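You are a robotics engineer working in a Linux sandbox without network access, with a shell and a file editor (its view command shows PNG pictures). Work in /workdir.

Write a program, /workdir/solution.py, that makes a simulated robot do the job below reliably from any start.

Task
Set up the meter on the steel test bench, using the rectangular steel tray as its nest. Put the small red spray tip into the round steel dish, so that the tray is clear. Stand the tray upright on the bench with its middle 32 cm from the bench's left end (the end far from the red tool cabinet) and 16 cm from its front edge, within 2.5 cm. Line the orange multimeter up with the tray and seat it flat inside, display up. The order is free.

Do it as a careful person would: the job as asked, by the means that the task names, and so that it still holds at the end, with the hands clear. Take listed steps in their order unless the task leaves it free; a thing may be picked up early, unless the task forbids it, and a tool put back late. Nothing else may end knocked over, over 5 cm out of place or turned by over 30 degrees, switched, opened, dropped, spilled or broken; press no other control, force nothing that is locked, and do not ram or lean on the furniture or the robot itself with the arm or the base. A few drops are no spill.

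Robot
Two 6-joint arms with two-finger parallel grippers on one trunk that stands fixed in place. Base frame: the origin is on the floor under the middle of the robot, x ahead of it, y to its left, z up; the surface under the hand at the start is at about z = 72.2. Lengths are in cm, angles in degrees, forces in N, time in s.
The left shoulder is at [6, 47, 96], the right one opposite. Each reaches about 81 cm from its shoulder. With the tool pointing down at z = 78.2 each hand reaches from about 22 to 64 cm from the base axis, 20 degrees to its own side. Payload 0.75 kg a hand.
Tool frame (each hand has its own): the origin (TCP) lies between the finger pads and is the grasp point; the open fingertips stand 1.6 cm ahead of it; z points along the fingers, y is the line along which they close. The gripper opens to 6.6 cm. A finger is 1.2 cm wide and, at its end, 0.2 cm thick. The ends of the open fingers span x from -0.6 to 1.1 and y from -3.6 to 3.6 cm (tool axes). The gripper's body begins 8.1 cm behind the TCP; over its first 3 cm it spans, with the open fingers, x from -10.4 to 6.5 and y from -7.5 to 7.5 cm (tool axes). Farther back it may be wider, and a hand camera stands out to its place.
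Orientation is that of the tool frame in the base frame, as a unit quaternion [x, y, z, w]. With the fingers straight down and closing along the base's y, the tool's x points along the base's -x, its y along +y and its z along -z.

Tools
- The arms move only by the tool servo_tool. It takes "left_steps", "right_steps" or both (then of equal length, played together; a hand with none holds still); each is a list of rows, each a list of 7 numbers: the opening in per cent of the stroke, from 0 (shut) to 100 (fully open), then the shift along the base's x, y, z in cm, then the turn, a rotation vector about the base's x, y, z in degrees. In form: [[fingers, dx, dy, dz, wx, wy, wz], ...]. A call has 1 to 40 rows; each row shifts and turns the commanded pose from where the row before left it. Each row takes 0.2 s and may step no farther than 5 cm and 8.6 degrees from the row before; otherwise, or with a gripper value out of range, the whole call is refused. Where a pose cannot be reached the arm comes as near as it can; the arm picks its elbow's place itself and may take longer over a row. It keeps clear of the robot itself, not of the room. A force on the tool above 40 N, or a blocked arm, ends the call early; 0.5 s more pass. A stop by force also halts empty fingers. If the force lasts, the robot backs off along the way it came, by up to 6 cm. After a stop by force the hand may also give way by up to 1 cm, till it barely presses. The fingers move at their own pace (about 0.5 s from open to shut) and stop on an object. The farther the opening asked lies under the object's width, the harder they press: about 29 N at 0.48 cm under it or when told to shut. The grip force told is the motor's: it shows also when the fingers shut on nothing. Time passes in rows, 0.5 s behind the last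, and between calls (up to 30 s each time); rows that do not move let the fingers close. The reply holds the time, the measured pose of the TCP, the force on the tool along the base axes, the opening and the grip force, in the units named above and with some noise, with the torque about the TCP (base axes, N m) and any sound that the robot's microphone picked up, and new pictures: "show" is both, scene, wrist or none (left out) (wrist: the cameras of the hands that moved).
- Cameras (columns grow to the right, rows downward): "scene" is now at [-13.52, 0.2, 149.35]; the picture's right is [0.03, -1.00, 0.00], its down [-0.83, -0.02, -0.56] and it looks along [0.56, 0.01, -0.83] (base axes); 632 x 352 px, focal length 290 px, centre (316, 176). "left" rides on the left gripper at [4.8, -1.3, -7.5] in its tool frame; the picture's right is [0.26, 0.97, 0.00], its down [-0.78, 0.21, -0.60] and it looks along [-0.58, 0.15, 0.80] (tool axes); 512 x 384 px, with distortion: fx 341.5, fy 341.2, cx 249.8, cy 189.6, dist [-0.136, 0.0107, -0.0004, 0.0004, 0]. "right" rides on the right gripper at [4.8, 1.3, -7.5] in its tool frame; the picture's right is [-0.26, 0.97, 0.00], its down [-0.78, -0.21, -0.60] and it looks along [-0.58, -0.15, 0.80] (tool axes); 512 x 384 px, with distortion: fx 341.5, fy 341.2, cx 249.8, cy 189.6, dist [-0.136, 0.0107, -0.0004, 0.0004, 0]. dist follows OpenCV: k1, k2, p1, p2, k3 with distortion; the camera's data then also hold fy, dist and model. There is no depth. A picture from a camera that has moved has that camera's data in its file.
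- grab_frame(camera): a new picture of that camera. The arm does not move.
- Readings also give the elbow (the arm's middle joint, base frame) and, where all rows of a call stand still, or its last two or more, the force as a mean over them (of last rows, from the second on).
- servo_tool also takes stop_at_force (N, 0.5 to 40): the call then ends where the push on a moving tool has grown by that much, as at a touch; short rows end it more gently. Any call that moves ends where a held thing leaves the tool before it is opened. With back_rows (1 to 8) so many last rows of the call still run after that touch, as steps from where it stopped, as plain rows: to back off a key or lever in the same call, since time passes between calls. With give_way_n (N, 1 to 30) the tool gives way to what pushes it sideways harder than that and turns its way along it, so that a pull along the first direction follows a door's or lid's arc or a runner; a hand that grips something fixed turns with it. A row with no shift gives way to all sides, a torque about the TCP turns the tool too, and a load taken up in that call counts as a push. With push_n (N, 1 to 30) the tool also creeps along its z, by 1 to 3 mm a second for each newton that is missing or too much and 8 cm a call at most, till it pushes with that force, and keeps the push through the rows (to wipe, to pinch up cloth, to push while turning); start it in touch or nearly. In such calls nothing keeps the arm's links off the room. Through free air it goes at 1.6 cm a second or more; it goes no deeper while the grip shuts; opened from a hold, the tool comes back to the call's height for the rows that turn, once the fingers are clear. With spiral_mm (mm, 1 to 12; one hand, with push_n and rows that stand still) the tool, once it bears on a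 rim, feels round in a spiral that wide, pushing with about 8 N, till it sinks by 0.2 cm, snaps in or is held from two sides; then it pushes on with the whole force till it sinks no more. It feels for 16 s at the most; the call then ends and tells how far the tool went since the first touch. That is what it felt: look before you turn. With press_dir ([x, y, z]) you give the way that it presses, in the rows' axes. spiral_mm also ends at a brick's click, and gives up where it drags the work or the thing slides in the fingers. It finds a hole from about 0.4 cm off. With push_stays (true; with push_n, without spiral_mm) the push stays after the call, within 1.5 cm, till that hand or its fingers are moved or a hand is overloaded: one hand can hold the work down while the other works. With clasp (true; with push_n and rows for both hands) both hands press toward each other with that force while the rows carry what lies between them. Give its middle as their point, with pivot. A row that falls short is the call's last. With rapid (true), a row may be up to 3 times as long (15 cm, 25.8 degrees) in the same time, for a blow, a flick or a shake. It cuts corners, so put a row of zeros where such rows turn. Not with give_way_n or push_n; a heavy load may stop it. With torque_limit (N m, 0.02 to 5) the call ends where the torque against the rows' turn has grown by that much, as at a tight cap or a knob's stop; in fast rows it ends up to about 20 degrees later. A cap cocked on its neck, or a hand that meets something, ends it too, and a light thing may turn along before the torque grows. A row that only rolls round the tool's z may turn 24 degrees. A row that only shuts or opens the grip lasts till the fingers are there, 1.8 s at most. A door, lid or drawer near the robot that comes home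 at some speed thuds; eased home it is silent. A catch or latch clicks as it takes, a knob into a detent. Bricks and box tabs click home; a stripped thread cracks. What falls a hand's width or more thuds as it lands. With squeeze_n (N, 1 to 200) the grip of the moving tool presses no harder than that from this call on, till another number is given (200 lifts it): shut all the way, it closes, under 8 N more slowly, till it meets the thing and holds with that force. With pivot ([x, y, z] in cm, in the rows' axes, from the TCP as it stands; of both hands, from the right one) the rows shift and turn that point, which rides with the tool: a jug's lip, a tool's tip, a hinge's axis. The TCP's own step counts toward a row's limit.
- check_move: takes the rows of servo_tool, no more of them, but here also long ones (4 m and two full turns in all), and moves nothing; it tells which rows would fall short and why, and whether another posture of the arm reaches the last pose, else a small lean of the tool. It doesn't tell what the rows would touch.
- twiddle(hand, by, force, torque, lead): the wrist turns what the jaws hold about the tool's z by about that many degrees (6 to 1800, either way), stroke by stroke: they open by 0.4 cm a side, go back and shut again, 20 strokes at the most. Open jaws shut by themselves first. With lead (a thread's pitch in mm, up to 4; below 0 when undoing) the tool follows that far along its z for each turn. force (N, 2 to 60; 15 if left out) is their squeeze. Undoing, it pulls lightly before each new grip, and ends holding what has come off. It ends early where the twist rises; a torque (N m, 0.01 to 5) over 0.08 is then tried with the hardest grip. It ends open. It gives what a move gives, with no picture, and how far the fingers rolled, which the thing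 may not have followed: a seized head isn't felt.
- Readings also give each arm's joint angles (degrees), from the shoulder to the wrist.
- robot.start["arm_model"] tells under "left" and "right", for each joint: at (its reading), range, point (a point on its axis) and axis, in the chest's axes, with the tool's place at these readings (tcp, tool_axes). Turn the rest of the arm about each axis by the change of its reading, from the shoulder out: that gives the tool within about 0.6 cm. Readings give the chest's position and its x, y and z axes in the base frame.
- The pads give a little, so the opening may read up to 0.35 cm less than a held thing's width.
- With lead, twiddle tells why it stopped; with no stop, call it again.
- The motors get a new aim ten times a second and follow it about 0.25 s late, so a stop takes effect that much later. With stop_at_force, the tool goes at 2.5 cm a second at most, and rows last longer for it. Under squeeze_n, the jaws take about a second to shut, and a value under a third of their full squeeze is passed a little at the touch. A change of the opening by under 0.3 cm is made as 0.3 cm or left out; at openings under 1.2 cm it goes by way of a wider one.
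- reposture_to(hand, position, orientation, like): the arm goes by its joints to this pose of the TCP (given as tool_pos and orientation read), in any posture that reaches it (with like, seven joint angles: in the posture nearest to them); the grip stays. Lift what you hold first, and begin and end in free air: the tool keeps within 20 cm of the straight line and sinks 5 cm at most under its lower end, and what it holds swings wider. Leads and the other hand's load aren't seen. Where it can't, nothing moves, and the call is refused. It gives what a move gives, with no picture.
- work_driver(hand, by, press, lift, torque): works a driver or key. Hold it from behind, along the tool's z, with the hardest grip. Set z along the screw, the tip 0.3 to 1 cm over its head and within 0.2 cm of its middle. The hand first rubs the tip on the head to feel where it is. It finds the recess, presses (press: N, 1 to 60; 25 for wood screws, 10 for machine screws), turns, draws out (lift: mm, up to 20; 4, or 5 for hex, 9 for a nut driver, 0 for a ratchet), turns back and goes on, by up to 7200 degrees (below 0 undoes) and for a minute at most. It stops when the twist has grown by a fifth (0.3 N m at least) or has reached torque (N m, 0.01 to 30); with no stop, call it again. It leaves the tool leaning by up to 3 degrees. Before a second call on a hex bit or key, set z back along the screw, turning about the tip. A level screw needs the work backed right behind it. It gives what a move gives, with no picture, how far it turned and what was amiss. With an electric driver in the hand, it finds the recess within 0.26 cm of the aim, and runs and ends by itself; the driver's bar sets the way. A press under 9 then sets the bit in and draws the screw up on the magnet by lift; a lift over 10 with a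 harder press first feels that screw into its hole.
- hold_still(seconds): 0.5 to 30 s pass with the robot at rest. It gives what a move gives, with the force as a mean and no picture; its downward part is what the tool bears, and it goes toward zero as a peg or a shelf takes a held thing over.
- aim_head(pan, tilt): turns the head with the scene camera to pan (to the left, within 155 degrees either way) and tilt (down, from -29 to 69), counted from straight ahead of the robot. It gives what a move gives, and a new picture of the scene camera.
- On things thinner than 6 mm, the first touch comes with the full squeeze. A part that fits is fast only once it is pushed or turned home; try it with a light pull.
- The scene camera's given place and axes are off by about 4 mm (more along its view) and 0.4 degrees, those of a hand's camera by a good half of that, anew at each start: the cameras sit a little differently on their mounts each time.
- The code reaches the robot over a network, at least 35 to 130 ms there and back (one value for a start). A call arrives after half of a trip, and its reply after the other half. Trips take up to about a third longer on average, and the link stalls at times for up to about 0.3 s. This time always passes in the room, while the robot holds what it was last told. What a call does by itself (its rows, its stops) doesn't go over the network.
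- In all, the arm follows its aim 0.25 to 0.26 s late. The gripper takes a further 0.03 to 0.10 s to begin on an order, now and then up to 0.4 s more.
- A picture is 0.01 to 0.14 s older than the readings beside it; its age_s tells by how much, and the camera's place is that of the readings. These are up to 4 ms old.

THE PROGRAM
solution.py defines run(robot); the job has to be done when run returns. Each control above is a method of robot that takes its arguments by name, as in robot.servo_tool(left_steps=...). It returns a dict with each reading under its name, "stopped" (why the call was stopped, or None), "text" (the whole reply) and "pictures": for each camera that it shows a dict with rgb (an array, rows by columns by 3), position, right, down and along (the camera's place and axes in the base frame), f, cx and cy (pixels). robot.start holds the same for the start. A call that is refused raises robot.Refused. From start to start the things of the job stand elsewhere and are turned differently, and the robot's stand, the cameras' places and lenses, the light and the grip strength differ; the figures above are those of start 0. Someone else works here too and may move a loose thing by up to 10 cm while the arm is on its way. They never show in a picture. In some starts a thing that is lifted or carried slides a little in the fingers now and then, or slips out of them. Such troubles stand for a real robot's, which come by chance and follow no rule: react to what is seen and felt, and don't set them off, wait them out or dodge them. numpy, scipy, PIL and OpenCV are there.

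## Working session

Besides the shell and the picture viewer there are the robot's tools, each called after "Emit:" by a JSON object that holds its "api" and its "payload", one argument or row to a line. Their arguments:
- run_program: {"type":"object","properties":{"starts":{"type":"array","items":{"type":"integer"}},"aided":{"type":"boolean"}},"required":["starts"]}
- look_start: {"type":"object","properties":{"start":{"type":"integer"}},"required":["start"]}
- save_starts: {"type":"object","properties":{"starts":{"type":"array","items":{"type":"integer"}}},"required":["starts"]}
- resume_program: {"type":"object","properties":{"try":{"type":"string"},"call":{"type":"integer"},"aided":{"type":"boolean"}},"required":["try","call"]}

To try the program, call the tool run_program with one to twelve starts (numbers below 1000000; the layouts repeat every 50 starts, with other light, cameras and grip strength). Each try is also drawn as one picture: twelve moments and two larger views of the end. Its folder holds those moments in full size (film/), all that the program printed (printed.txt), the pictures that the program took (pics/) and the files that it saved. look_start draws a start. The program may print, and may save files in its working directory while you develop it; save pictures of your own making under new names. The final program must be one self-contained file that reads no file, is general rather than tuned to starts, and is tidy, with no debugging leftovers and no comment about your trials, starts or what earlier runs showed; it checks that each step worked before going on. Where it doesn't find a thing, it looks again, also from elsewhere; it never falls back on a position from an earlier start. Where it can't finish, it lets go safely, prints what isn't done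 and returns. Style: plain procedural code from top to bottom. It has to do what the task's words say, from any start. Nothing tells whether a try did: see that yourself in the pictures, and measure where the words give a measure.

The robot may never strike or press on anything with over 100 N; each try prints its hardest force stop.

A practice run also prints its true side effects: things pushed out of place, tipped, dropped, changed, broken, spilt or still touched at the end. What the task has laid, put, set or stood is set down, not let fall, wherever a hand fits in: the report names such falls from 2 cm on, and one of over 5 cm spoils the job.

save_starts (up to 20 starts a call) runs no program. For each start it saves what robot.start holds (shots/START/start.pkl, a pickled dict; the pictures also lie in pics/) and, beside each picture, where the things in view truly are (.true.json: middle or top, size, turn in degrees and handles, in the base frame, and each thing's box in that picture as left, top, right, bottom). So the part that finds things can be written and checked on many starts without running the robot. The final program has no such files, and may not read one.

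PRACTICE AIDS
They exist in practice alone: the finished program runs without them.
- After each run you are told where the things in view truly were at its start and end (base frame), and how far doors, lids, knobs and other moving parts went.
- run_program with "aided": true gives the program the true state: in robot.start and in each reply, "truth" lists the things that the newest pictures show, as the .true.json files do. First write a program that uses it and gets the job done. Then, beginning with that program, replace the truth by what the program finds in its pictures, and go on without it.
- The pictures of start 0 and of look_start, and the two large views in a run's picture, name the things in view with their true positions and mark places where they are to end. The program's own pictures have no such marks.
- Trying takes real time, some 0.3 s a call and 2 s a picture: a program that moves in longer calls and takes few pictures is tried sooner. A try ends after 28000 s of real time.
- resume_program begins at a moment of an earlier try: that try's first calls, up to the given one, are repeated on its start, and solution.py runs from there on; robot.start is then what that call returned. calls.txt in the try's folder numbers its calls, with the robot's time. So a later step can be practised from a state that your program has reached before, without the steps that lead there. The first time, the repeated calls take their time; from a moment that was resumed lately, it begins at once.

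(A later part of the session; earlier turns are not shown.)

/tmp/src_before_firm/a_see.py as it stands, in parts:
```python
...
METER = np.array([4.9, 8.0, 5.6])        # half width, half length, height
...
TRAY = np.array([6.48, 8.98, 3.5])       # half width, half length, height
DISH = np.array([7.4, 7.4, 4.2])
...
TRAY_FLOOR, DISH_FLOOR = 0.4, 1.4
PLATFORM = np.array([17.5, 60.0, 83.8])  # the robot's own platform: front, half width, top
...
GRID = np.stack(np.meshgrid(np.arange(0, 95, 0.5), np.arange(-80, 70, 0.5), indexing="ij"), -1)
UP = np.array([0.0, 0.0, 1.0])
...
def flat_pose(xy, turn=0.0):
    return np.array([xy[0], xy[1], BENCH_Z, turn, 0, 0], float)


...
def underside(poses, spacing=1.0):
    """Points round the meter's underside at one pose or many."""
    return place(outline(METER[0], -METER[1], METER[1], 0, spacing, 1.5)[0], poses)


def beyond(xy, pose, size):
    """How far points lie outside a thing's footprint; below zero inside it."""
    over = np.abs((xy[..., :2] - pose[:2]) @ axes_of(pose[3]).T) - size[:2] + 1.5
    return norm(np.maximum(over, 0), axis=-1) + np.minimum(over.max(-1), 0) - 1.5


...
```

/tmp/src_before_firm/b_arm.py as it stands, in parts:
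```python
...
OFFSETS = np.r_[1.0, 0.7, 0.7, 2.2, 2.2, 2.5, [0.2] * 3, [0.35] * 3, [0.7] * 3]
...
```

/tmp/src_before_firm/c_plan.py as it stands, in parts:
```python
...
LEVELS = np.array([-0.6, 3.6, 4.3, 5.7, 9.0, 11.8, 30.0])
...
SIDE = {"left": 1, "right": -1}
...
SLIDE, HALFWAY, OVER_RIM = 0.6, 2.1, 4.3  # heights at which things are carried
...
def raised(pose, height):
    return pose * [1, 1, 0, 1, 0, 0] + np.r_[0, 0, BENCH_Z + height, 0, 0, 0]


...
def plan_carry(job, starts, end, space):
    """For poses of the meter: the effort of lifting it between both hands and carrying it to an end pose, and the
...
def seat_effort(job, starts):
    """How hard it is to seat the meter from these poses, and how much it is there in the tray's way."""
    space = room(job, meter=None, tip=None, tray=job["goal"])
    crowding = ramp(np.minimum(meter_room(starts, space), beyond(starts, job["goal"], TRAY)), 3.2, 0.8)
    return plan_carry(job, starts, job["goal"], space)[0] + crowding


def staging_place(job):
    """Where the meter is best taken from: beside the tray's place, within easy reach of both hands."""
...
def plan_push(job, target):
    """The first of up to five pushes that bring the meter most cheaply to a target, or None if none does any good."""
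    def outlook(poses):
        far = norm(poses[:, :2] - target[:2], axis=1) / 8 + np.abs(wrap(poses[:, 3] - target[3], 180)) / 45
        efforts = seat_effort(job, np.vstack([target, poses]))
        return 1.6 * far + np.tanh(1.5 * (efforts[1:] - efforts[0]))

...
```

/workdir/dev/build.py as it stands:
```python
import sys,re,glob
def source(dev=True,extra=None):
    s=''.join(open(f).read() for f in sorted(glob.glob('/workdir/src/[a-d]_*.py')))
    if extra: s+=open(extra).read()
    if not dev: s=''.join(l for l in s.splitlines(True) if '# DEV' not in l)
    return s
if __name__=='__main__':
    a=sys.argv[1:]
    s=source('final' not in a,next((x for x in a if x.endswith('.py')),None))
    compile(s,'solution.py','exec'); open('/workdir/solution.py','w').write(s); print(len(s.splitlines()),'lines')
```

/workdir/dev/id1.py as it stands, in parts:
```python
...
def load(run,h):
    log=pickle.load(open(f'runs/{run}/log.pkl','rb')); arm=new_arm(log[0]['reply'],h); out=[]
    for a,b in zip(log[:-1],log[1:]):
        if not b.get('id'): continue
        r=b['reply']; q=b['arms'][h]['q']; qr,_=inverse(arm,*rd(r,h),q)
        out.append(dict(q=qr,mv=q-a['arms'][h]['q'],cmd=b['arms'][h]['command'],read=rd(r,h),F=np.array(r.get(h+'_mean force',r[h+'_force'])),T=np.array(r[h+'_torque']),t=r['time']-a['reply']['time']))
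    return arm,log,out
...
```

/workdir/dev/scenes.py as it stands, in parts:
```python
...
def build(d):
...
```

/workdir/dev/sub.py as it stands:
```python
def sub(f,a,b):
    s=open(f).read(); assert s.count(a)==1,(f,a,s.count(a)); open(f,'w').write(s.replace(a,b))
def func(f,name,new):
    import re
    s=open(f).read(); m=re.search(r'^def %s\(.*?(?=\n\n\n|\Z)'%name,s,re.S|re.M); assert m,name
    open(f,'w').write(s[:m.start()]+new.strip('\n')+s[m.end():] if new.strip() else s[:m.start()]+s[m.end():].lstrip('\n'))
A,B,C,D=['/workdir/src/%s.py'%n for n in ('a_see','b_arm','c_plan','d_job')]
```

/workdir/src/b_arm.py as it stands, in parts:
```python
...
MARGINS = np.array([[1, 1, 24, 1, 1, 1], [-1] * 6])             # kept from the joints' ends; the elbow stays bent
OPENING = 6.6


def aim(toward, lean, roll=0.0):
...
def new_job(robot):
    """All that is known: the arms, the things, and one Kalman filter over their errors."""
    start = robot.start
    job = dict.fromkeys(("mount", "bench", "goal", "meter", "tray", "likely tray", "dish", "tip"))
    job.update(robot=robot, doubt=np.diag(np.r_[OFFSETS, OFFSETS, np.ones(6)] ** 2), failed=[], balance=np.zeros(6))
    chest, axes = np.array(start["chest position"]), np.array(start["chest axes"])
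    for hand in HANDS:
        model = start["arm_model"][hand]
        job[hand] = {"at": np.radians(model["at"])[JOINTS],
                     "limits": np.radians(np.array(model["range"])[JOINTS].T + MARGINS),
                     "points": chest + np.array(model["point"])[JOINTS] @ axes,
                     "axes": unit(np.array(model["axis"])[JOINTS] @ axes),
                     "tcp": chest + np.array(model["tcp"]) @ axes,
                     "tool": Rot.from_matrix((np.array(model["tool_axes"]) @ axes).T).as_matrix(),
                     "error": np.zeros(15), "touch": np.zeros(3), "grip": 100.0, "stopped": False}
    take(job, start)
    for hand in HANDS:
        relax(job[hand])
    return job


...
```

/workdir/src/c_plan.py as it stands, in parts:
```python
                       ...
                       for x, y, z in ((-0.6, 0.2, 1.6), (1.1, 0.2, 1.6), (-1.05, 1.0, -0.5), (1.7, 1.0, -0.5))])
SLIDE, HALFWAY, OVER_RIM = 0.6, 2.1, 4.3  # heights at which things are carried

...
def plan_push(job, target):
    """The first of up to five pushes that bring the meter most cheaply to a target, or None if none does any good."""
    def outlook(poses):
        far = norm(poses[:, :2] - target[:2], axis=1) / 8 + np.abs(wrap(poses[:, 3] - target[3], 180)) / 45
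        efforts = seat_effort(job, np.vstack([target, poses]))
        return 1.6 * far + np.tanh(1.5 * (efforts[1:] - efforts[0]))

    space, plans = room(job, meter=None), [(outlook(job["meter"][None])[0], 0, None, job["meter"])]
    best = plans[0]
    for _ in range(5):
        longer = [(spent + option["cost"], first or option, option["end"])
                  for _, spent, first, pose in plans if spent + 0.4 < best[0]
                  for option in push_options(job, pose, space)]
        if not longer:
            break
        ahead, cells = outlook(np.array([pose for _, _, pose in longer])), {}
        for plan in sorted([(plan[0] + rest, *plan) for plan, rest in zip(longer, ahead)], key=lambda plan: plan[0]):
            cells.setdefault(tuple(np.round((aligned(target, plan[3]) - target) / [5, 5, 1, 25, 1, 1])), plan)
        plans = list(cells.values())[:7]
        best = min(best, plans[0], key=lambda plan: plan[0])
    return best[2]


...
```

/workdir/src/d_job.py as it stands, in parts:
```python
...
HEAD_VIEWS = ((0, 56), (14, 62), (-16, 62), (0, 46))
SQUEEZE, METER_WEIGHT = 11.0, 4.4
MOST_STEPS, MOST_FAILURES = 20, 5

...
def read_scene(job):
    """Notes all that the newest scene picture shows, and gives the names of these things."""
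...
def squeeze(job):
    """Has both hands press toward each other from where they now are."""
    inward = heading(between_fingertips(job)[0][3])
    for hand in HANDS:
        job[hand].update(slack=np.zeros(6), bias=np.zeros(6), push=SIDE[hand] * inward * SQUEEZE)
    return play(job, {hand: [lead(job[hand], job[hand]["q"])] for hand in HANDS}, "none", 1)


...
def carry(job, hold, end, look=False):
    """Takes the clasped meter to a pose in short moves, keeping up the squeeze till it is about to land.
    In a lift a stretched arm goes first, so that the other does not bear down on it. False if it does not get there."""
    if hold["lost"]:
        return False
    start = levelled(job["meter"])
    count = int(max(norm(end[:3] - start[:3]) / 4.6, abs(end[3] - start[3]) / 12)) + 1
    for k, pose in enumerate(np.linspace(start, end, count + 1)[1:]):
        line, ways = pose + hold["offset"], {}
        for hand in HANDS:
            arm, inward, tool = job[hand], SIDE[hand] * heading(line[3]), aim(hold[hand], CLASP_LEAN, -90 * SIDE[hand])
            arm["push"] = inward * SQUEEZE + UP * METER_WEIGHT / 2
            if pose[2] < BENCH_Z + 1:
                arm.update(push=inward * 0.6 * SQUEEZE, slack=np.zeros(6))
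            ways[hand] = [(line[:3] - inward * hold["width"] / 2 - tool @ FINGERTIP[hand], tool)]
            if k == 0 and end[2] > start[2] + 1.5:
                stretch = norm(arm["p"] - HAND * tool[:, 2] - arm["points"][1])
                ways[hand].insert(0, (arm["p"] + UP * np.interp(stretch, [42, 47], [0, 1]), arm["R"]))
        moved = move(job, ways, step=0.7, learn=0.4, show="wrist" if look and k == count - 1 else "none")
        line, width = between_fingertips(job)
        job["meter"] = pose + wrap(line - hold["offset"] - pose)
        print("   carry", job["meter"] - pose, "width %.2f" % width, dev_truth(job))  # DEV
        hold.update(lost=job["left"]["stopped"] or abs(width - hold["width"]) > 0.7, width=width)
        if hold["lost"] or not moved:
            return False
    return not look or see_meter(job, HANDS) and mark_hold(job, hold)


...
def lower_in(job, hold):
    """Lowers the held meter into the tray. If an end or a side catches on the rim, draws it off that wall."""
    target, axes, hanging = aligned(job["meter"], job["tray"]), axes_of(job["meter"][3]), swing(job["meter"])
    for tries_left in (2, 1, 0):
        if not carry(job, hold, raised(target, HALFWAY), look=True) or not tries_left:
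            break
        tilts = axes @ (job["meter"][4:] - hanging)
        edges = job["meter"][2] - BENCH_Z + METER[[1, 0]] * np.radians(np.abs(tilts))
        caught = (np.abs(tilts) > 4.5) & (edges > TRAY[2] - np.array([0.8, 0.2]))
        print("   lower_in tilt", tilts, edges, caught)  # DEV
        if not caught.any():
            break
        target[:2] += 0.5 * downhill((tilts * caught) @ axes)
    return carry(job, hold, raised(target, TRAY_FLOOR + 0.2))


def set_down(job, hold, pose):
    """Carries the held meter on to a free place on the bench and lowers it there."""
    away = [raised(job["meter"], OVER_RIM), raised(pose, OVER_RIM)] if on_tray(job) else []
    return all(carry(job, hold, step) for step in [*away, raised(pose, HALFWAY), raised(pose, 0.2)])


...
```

```bash
cd /workdir; for d in runs/056_*; do echo $d; grep -E "^RES|Stopped" $d/dev.txt | sed 's/: the force on the tool passed.*//; s/RES //; s/ stop False//; s/stretch //' | tr -s ' ' | awk '/back/{print " " $0; next}{printf "%s", $0}' | sed 's/True/T/g; s/False/F/g' ; done
```

```text
runs/056_start201
first 0.60 sq 8.5 47.8 ok T T lift [-0.08 0.56 0.6 ] side [-0.04 1. -0.56]  back [np.T_, np.T_] [-0.04 0.98 0. ] T
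first 0.60 sq 7.5 47.9 ok T T lift [0.26 1.34 0.28] side [ 0.27 1.47 -0.35]  back [np.T_, np.T_] [ 0.29 1.39 -0.02] T
first 0.60 sq 6.5 48.0 ok F F lift [ 0.15 -0.15 0.42] side [ 0.15 -0.15 0.42]  back [F, F] [ 0.15 -0.15 0.42] F
first 0.60 sq 5.5 47.6 ok F F lift [ 0.4 -0.4 0.73] side [ 0.4 -0.4 0.73]  back [F, F] [ 0.4 -0.4 0.73] F
first 1.00 sq 8.5 46.7 ok F F lift [ 0.19 -0.19 0.7 ] side [ 0.19 -0.19 0.7 ]  back [F, F] [ 0.19 -0.19 0.7 ] F
first 1.00 sq 7.5 47.2 ok T T lift [-0.09 0.88 -0.21] side [-0.03 0.91 -0.21]  back [np.T_, np.T_] [0.01 0.99 0.06] T
first 0.30 sq 8.5 47.8 ok T T lift [-0.1 0. 0.45] side [-0.06 -0.03 -0.33]  back [np.T_, np.T_] [0.01 0.01 0.08] T
first 0.30 sq 7.5 47.8 ok T T lift [-0.13 -0.03 -0.1 ] side [-0.13 0.03 -0.07]  back [np.T_, np.T_] [-0.03 0.03 0.35] T
runs/056_start284
first 0.60 sq 8.5 46.4 ok T T lift [-0.06 -0.05 0.65] side [-0.19 -0.06 -0.35]  back [np.T_, np.T_] [-0.1 -0.07 -0.3 ] T
first 0.60 sq 7.5 46.0 ok T T lift [-0.02 -0.03 0.69] side [-0.22 -0.07 -0.34]  back [np.T_, np.T_] [-0.07 -0.03 0. ] T
first 0.60 sq 6.5 46.1 ok T T lift [-0.19 -0.06 0.49] side [-0.17 -0.06 0.19]  back [np.T_, np.T_] [-0.14 -0.03 -0.04] T
first 0.60 sq 5.5 46.0 ok T T lift [-0.03 -0.02 0.37] side [-0.03 0.01 0.04]  back [np.T_, np.T_] [-0.02 -0.02 0.12] T
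first 1.00 sq 8.5 46.1 ok T T lift [0.03 1.22 0.89] side [-0.02 1.4 -0.32]  back [np.T_, F] [0.77 0.56 0.31] F
first 1.00 sq 7.5 46.6 ok F F lift [ 0.51 -0.51 1.12] side [ 0.51 -0.51 1.12]  back [F, F] [ 0.51 -0.51 1.12] F
first 0.30 sq 8.5 44.9 ok T T lift [0.02 0.85 1.34] side [-0.04 1.11 -0. ]  back [F, F] [0.66 0.41 0.27] F
first 0.30 sq 7.5 46.0 ok T T lift [-0.04 -0.03 0.39] side [ 0.01 -0. 0.17]  back [np.T_, np.T_] [ 0.03 0.03 -0.23] T
runs/056_start285
first 0.60 sq 8.5 45.9 ok T T lift [-0.09 -0.04 0.39] side [-0.05 -0.04 -0.23]  back [np.T_, np.T_] [-0.11 -0.05 0.19] T
first 0.60 sq 7.5 45.8 ok T T lift [-0.04 -0.02 0.13] side [-0.05 -0.02 -0.11]  back [np.T_, np.T_] [-0.04 -0. 0.18] T
first 0.60 sq 6.5 45.7 ok T T lift [-0.06 -0.02 0.21] side [-0.03 0.01 -0.11]  back [np.T_, np.T_] [-0.05 0.02 0.34] T
first 0.60 sq 5.5 45.8 ok T T lift [-0.09 -0.01 0.01] side [-0.09 0.11 -0.01]  back [np.T_, np.T_] [-0.12 0.1 0.21] T
first 1.00 sq 8.5 45.9 ok F F lift [ 0.21 -0.21 0.49] side [ 0.21 -0.21 0.49]  back [F, F] [ 0.21 -0.21 0.49] F
first 1.00 sq 7.5 46.0 ok T T lift [-0.06 -0.02 -0.08] side [-0.01 -0.01 -0.14]  back [np.T_, np.T_] [-0.01 0.02 0.39] T
first 0.30 sq 8.5 45.8 ok T T lift [-0.03 -0.03 0.29] side [-0. -0. -0.12]  back [np.T_, np.T_] [-0.04 0.01 0.62] T
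first 0.30 sq 7.5 45.7 ok T T lift [-0.02 -0.09 0.51] side [-0.04 -0.03 -0.39]  back [np.T_, np.T_] [-0.05 -0.03 0.4 ] T
runs/056_start301
first 0.60 sq 8.5 48.3 ok T T lift [ 0.03 -0.01 0.46] side [ 0.04 0. -0.07]  back [np.T_, np.T_] [ 0.07 0.02 -0.06] T
first 0.60 sq 7.5 48.0 ok T T lift [-0.03 -0.04 0.69] side [ 0.02 0.02 -0.17]  back [np.T_, np.T_] [ 0.05 0.02 -0.28] T
first 0.60 sq 6.5 48.2 ok T T lift [ 0. -0.1 0.96] side [-0.03 -0.04 -0.26]  back [np.T_, np.T_] [ 0.05 -0.05 -0.21] T
first 0.60 sq 5.5 48.0 ok T T lift [ 0.01 -0. 0.04] side [-0.01 0.01 0.06]  back [np.T_, np.T_] [ 0.03 0.04 -0.05] T
first 1.00 sq 8.5 48.1 ok T T lift [ 0.04 -0.02 0.5 ] side [ 0.04 0.03 -0.45]  back [np.T_, np.T_] [ 0.05 0.04 -0.31] T
first 1.00 sq 7.5 48.2 ok T T lift [-0.03 0.03 0.56] side [-0.01 0.04 -0.65]  back [np.T_, np.T_] [0.03 0.07 0.29] T
first 0.30 sq 8.5 47.9 ok T T lift [-0.03 0. -0.18] side [-0.03 0.04 -0.17]  back [np.T_, np.T_] [ 0.01 0.01 -0.04] T
first 0.30 sq 7.5 48.1 ok T T lift [-0.01 -0.03 0.69] side [-0.02 0.02 -0.24]  back [np.T_, np.T_] [ 0.05 0.02 -0.35] T
runs/056_start312
first 0.60 sq 8.5 45.4 ok T T lift [-0.12 -0.01 -0.38] side [-0.12 -0.03 0.26]  back [np.T_, np.T_] [-0.09 -0.01 -0.01] T
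first 0.60 sq 7.5 45.5 ok T T lift [-0.09 0.02 -0.46] side [-0.1 -0.01 0.17]  back [np.T_, np.T_] [-0.03 -0.02 0.28] T
first 0.60 sq 6.5 45.5 ok T T lift [-0.07 -0.03 -0.49] side [-0.08 -0.05 0.05]  back [np.T_, np.T_] [-0.01 -0.06 0.23] T
first 0.60 sq 5.5 45.5 ok T T lift [-0.1 -0.05 -0.33] side [-0.1 -0.07 0.14]  back [np.T_, np.T_] [-0.03 -0.08 0.38] T
first 1.00 sq 8.5 45.5 ok T T lift [-0.07 -0. -0.35] side [-0.06 0. 0.19]  back [np.T_, np.T_] [-0.04 -0.01 0.39] T
first 1.00 sq 7.5 45.5 ok T T lift [-0.18 -0.04 -0.24] side [-0.18 -0.01 0.09]  back [np.T_, np.T_] [-0.15 -0.05 0.57] T
first 0.30 sq 8.5 45.6 ok T T lift [-0.16 0.02 -0.43] side [-0.17 -0.03 0.4 ]  back [np.T_, np.T_] [-0.12 -0.03 0.25] T
first 0.30 sq 7.5 45.6 ok T T lift [-0.14 -0.02 -0.56] side [-0.14 -0.02 0.19]  back [np.T_, np.T_] [-0.09 -0.04 0.18] T
runs/056_start318
first 0.60 sq 8.5 44.8 ok T T lift [0.02 1.28 0.66] side [-0.03 1.42 0.04]  back [np.T_, np.T_] [-0.04 1.41 0.27] F
first 0.60 sq 7.5 44.9 ok F F lift [ 0.09 -0.09 0.4 ] side [ 0.09 -0.09 0.4 ]  back [F, F] [ 0.09 -0.09 0.4 ] F
first 0.60 sq 6.5 46.3 ok F F lift [ 0.04 -0.04 0.39] side [ 0.04 -0.04 0.39]  back [F, F] [ 0.04 -0.04 0.39] F
first 0.60 sq 5.5 44.8 ok T T lift [ 0.67 0.09 -0.1 ] side [0.72 0.17 0.09]  back [np.T_, np.T_] [0.87 0.16 0.12] F
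first 1.00 sq 8.5 45.2 ok T T lift [ 0.17 0.06 -0.43] side [ 0.21 0.09 -0.19]  back [np.T_, np.T_] [0.24 0.17 0.28] T
first 1.00 sq 7.5 47.0 ok F F lift [ 0.02 -0.02 0.33] side [ 0.02 -0.02 0.33]  back [F, F] [ 0.02 -0.02 0.33] F
first 0.30 sq 8.5 46.7 ok T T lift [-0.12 -0.05 0.19] side [-0.1 -0.04 0.2 ]  back [np.T_, np.T_] [-0.09 -0.04 0.09] T
first 0.30 sq 7.5 45.2 ok T T lift [-0.13 -0.03 0.4 ] side [-0.13 -0. 0.01]  back [np.T_, np.T_] [-0.13 0.02 0.24] T
```

```bash
cd /workdir; python3 - <<'E'
import sys; sys.path.insert(0,'dev')
from sub import *
sub(D,"SQUEEZE, METER_WEIGHT = 11.0, 4.4\n","METER_WEIGHT = 4.4\n")
sub(B,"OPENING = 6.6\n","OPENING = 6.6\nGENTLE, FIRM = 8.0, 11.0                                        # the range of the squeeze between both hands\n")
sub(B,'''    job.update(robot=robot, doubt=np.diag(np.r_[OFFSETS, OFFSETS, np.ones(6)] ** 2), failed=[], balance=np.zeros(6))
''','''    job.update(robot=robot, failed=[], balance=np.zeros(6), squeeze=FIRM)
    job["doubt"] = np.diag(np.r_[OFFSETS, OFFSETS, np.ones(6)] ** 2)
''')
sub(D,"push=SIDE[hand] * inward * SQUEEZE)",'push=SIDE[hand] * inward * job["squeeze"])')
sub(D,'arm["push"] = inward * SQUEEZE + UP','arm["push"] = inward * job["squeeze"] + UP')
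sub(D,'push=inward * 0.6 * SQUEEZE,','push=inward * 0.6 * job["squeeze"],')
sub(D,'''        if hold["lost"] or not moved:
            return False
''','''        if hold["lost"]:
            job["squeeze"] = max(job["squeeze"] - 1.5, GENTLE) if job["left"]["stopped"] else FIRM
        if hold["lost"] or not moved:
            return False
''')
sub(D,'''    In a lift a stretched arm goes first, so that the other does not bear down on it. False if it does not get there."""''',
'''    In a lift a stretched arm goes first, so that the other does not bear down on it. False if it does not get there;
    the next squeeze is then gentler if an arm was overloaded, and firm if the meter slipped out."""''')
sub(D,'''    return carry(job, hold, raised(target, TRAY_FLOOR + 0.2))''','''    return all([carry(job, hold, raised(target, height)) for height in (LOW, TRAY_FLOOR + 0.2)])''')
sub(D,'''[*away, raised(pose, HALFWAY), raised(pose, 0.2)])''','''away + [raised(pose, height) for height in (HALFWAY, LOW, 0.2)])''')
sub(C,"SLIDE, HALFWAY, OVER_RIM = 0.6, 2.1, 4.3 ","SLIDE, LOW, HALFWAY, OVER_RIM = 0.6, 1.2, 2.1, 4.3 ")
func(C,"room",'''
def room(job, hollow=True, **instead):
    """How far each place on the grid lies from whatever is at least as tall as each of the levels.
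    The insides of the tray and the dish count as free only if they are taken as hollow."""
    meter, tray, dish, tip = ({**job, **instead}[name] for name in ("meter", "tray", "dish", "tip"))
    heights = job["clutter"].copy()
    if tip is not None:
        heights[norm(GRID - tip, axis=-1) < 1.2] = LEVELS[1]
    if tray is not None:
        outside = beyond(GRID, tray, TRAY)
        heights[(outside < 0.2) & ~(hollow & (outside < -0.4))] = LEVELS[1]
    if dish is not None:
        outside = norm(GRID - dish[:2], axis=-1) - DISH[0]
        heights[(outside < 0.2) & ~(hollow & (outside < -0.8))] = LEVELS[2]
    if meter is not None:
        heights[beyond(GRID, meter, METER) < 0] = LEVELS[3]
    heights[GRID[..., 0] < PLATFORM[0] + 1.2] = LEVELS[5]
    return np.dstack([cv2.distanceTransform(np.uint8(heights < level - 0.01), cv2.DIST_L2, 5) / 2 for level in LEVELS])
''')
sub(C,'''    space, plans = room(job, meter=None), [(outlook(job["meter"][None])[0], 0, None, job["meter"])]
    best = plans[0]
''','''    space = room(job, hollow=False, meter=None)
    best = outlook(job["meter"][None])[0], 0, None, job["meter"]
    plans = [best]
''')
E
cat > /tmp/dbg.py <<'E'
import pickle, numpy as np, sys, time
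sys.path.insert(0,'/workdir/dev')
import build
exec(build.source(False))
np.set_printoptions(precision=1,suppress=True,linewidth=200)
f,k=[('runs/053_start289/log.pkl',65),('runs/052_start201/log.pkl',41)][int(sys.argv[1])]
G=pickle.load(open(f,'rb'))
k=[i for i in range(k-6,k+6) if 'scene' in G[i]['reply']['pictures']][-1] if sys.argv[1]=='1' else k
job=dict(G[k]['job'],reply=G[k]['reply']); read_scene(job); print(job['tray'],job['tip'],job['meter'])
job['tray']=job['goal'].copy(); job['tip']=job['dish'][:2].copy()
rng=np.random.default_rng(int(sys.argv[1]))
for n in range(10):
    while True:
        m=flat_pose(job['goal'][:2]-[rng.uniform(-1,9),rng.uniform(11,14)],90+rng.normal()*8)
        g=beyond(underside(m),job['tray'],TRAY).min()
        if 0<g<1.5: break
    job['meter']=m; s='%s gap %.1f:'%((m-job['goal'])[[0,1,3]],g)
    for step in range(6):
        target=staging_place(job); now,best=seat_effort(job,np.array([job['meter'],target]))
        p=plan_push(job,target) if now>best+0.2 else None
        if p is None: break
        job['meter']=p['end']; s+=' %s%s'%(p['hand'][0],p['push'])
    print(s,'-> %.2f (best %.2f) carry %.2f'%(now,best,plan_carry(job,job['meter'][None],job['tray'],room(job,meter=None,tip=None))[0][0]))
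E
python3 /tmp/dbg.py 0 > /tmp/a0 & python3 /tmp/dbg.py 1; wait; cat /tmp/a0
```

```text
[46.2  4.8 72.2 89.4  0.  -0. ] [67.  15.9] [ 36.4 -10.   72.2  92.7   0.    0. ]
[ -8.5 -11.9   3.6] gap 0.2: r[0.  1.7 3. ] -> 1.14 (best 0.99) carry 1.13
[ -7.3 -12.2   2.9] gap 0.5: r[270.   -1.8   1.5] r[0.  1.7 1.5] -> 1.06 (best 0.99) carry 0.98
[  0.7 -13.3   4.4] gap 1.4: -> 4.04 (best 0.99) carry 3.54
[ -1.  -11.8   0.1] gap 0.4: -> 3.78 (best 0.99) carry 2.52
[ -1.8 -12.5   8.1] gap 0.2: r[270.   -1.8   8. ] l[0.  5.1 1.5] -> 0.71 (best 0.99) carry 0.70
[ -0.2 -12.9  -3. ] gap 1.2: r[270.   -0.9   6. ] l[0.  5.1 1.5] r[270.    0.9   3. ] -> 0.96 (best 0.99) carry 0.87
[ -4.3 -12.4   1.3] gap 0.9: r[270.    0.    4.5] r[0.  1.7 1.5] -> 1.06 (best 0.99) carry 0.98
[ -7.2 -13.    2.6] gap 1.4: r[270.   -1.8   1.5] l[0.  3.4 1.5] -> 1.04 (best 0.99) carry 1.03
[  0.2 -13.6   7.3] gap 1.4: -> 3.71 (best 0.99) carry 3.20
[ -7.8 -12.4  -2.5] gap 1.1: l[0.  3.4 1.5] r[270.   -1.8   1.5] -> 0.89 (best 0.99) carry 0.88
[36.1  5.  72.2 89.8  0.  -0. ] [60.6  3.1] [33.6 -6.8 72.2 94.3  0.   0. ]
[ -2.  -12.3  -1. ] gap 0.8: r[270.    0.    4.5] r[0.  3.4 3. ] -> 0.51 (best 0.39) carry 0.50
[ -0.2 -13.    2.8] gap 1.3: r[270.   -2.7   6. ] r[0.  5.1 3. ] -> 0.39 (best 0.39) carry 0.38
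[ -5.2 -12.2  -5.9] gap 0.5: r[0.  5.1 3. ] -> 0.52 (best 0.39) carry 0.52
[ -8.8 -13.1   1.8] gap 1.5: -> 1.43 (best 0.39) carry 0.59
[ -5.9 -12.2  -1.3] gap 0.8: r[0.  3.4 3. ] -> 0.51 (best 0.39) carry 0.50
[ -6.2 -12.6   2.8] gap 0.9: r[0.  3.4 3. ] -> 0.45 (best 0.39) carry 0.45
[ -2.6 -12.7  12.1] gap 0.1: r[270.   -2.7   4.5] r[0.  3.4 1.5] -> 0.60 (best 0.39) carry 0.52
[ -4.9 -12.    2.1] gap 0.4: r[270.   -2.7   1.5] r[0.  3.4 3. ] -> 0.49 (best 0.39) carry 0.48
[ -7.  -11.7  -5.3] gap 0.3: r[0.  3.4 3. ] -> 0.60 (best 0.39) carry 0.52
[ -4.8 -11.9  -2.1] gap 0.4: r[0.  5.1 3. ] r[270.   -1.8   3. ] -> 0.60 (best 0.39) carry 0.35
```

```bash
cd /workdir; ls; wc -l src/*.py; python3 dev/build.py; wc -l solution.py
```

```text
dev
pics
runs
shots
solution.py
src
src_v0
src_v1
src_v2
src_v3
src_v4
src_v5
src_v6
start0
viz
  456 src/a_see.py
  312 src/b_arm.py
  259 src/c_plan.py
  514 src/d_job.py
 1541 total
1541 lines
1541 solution.py
```

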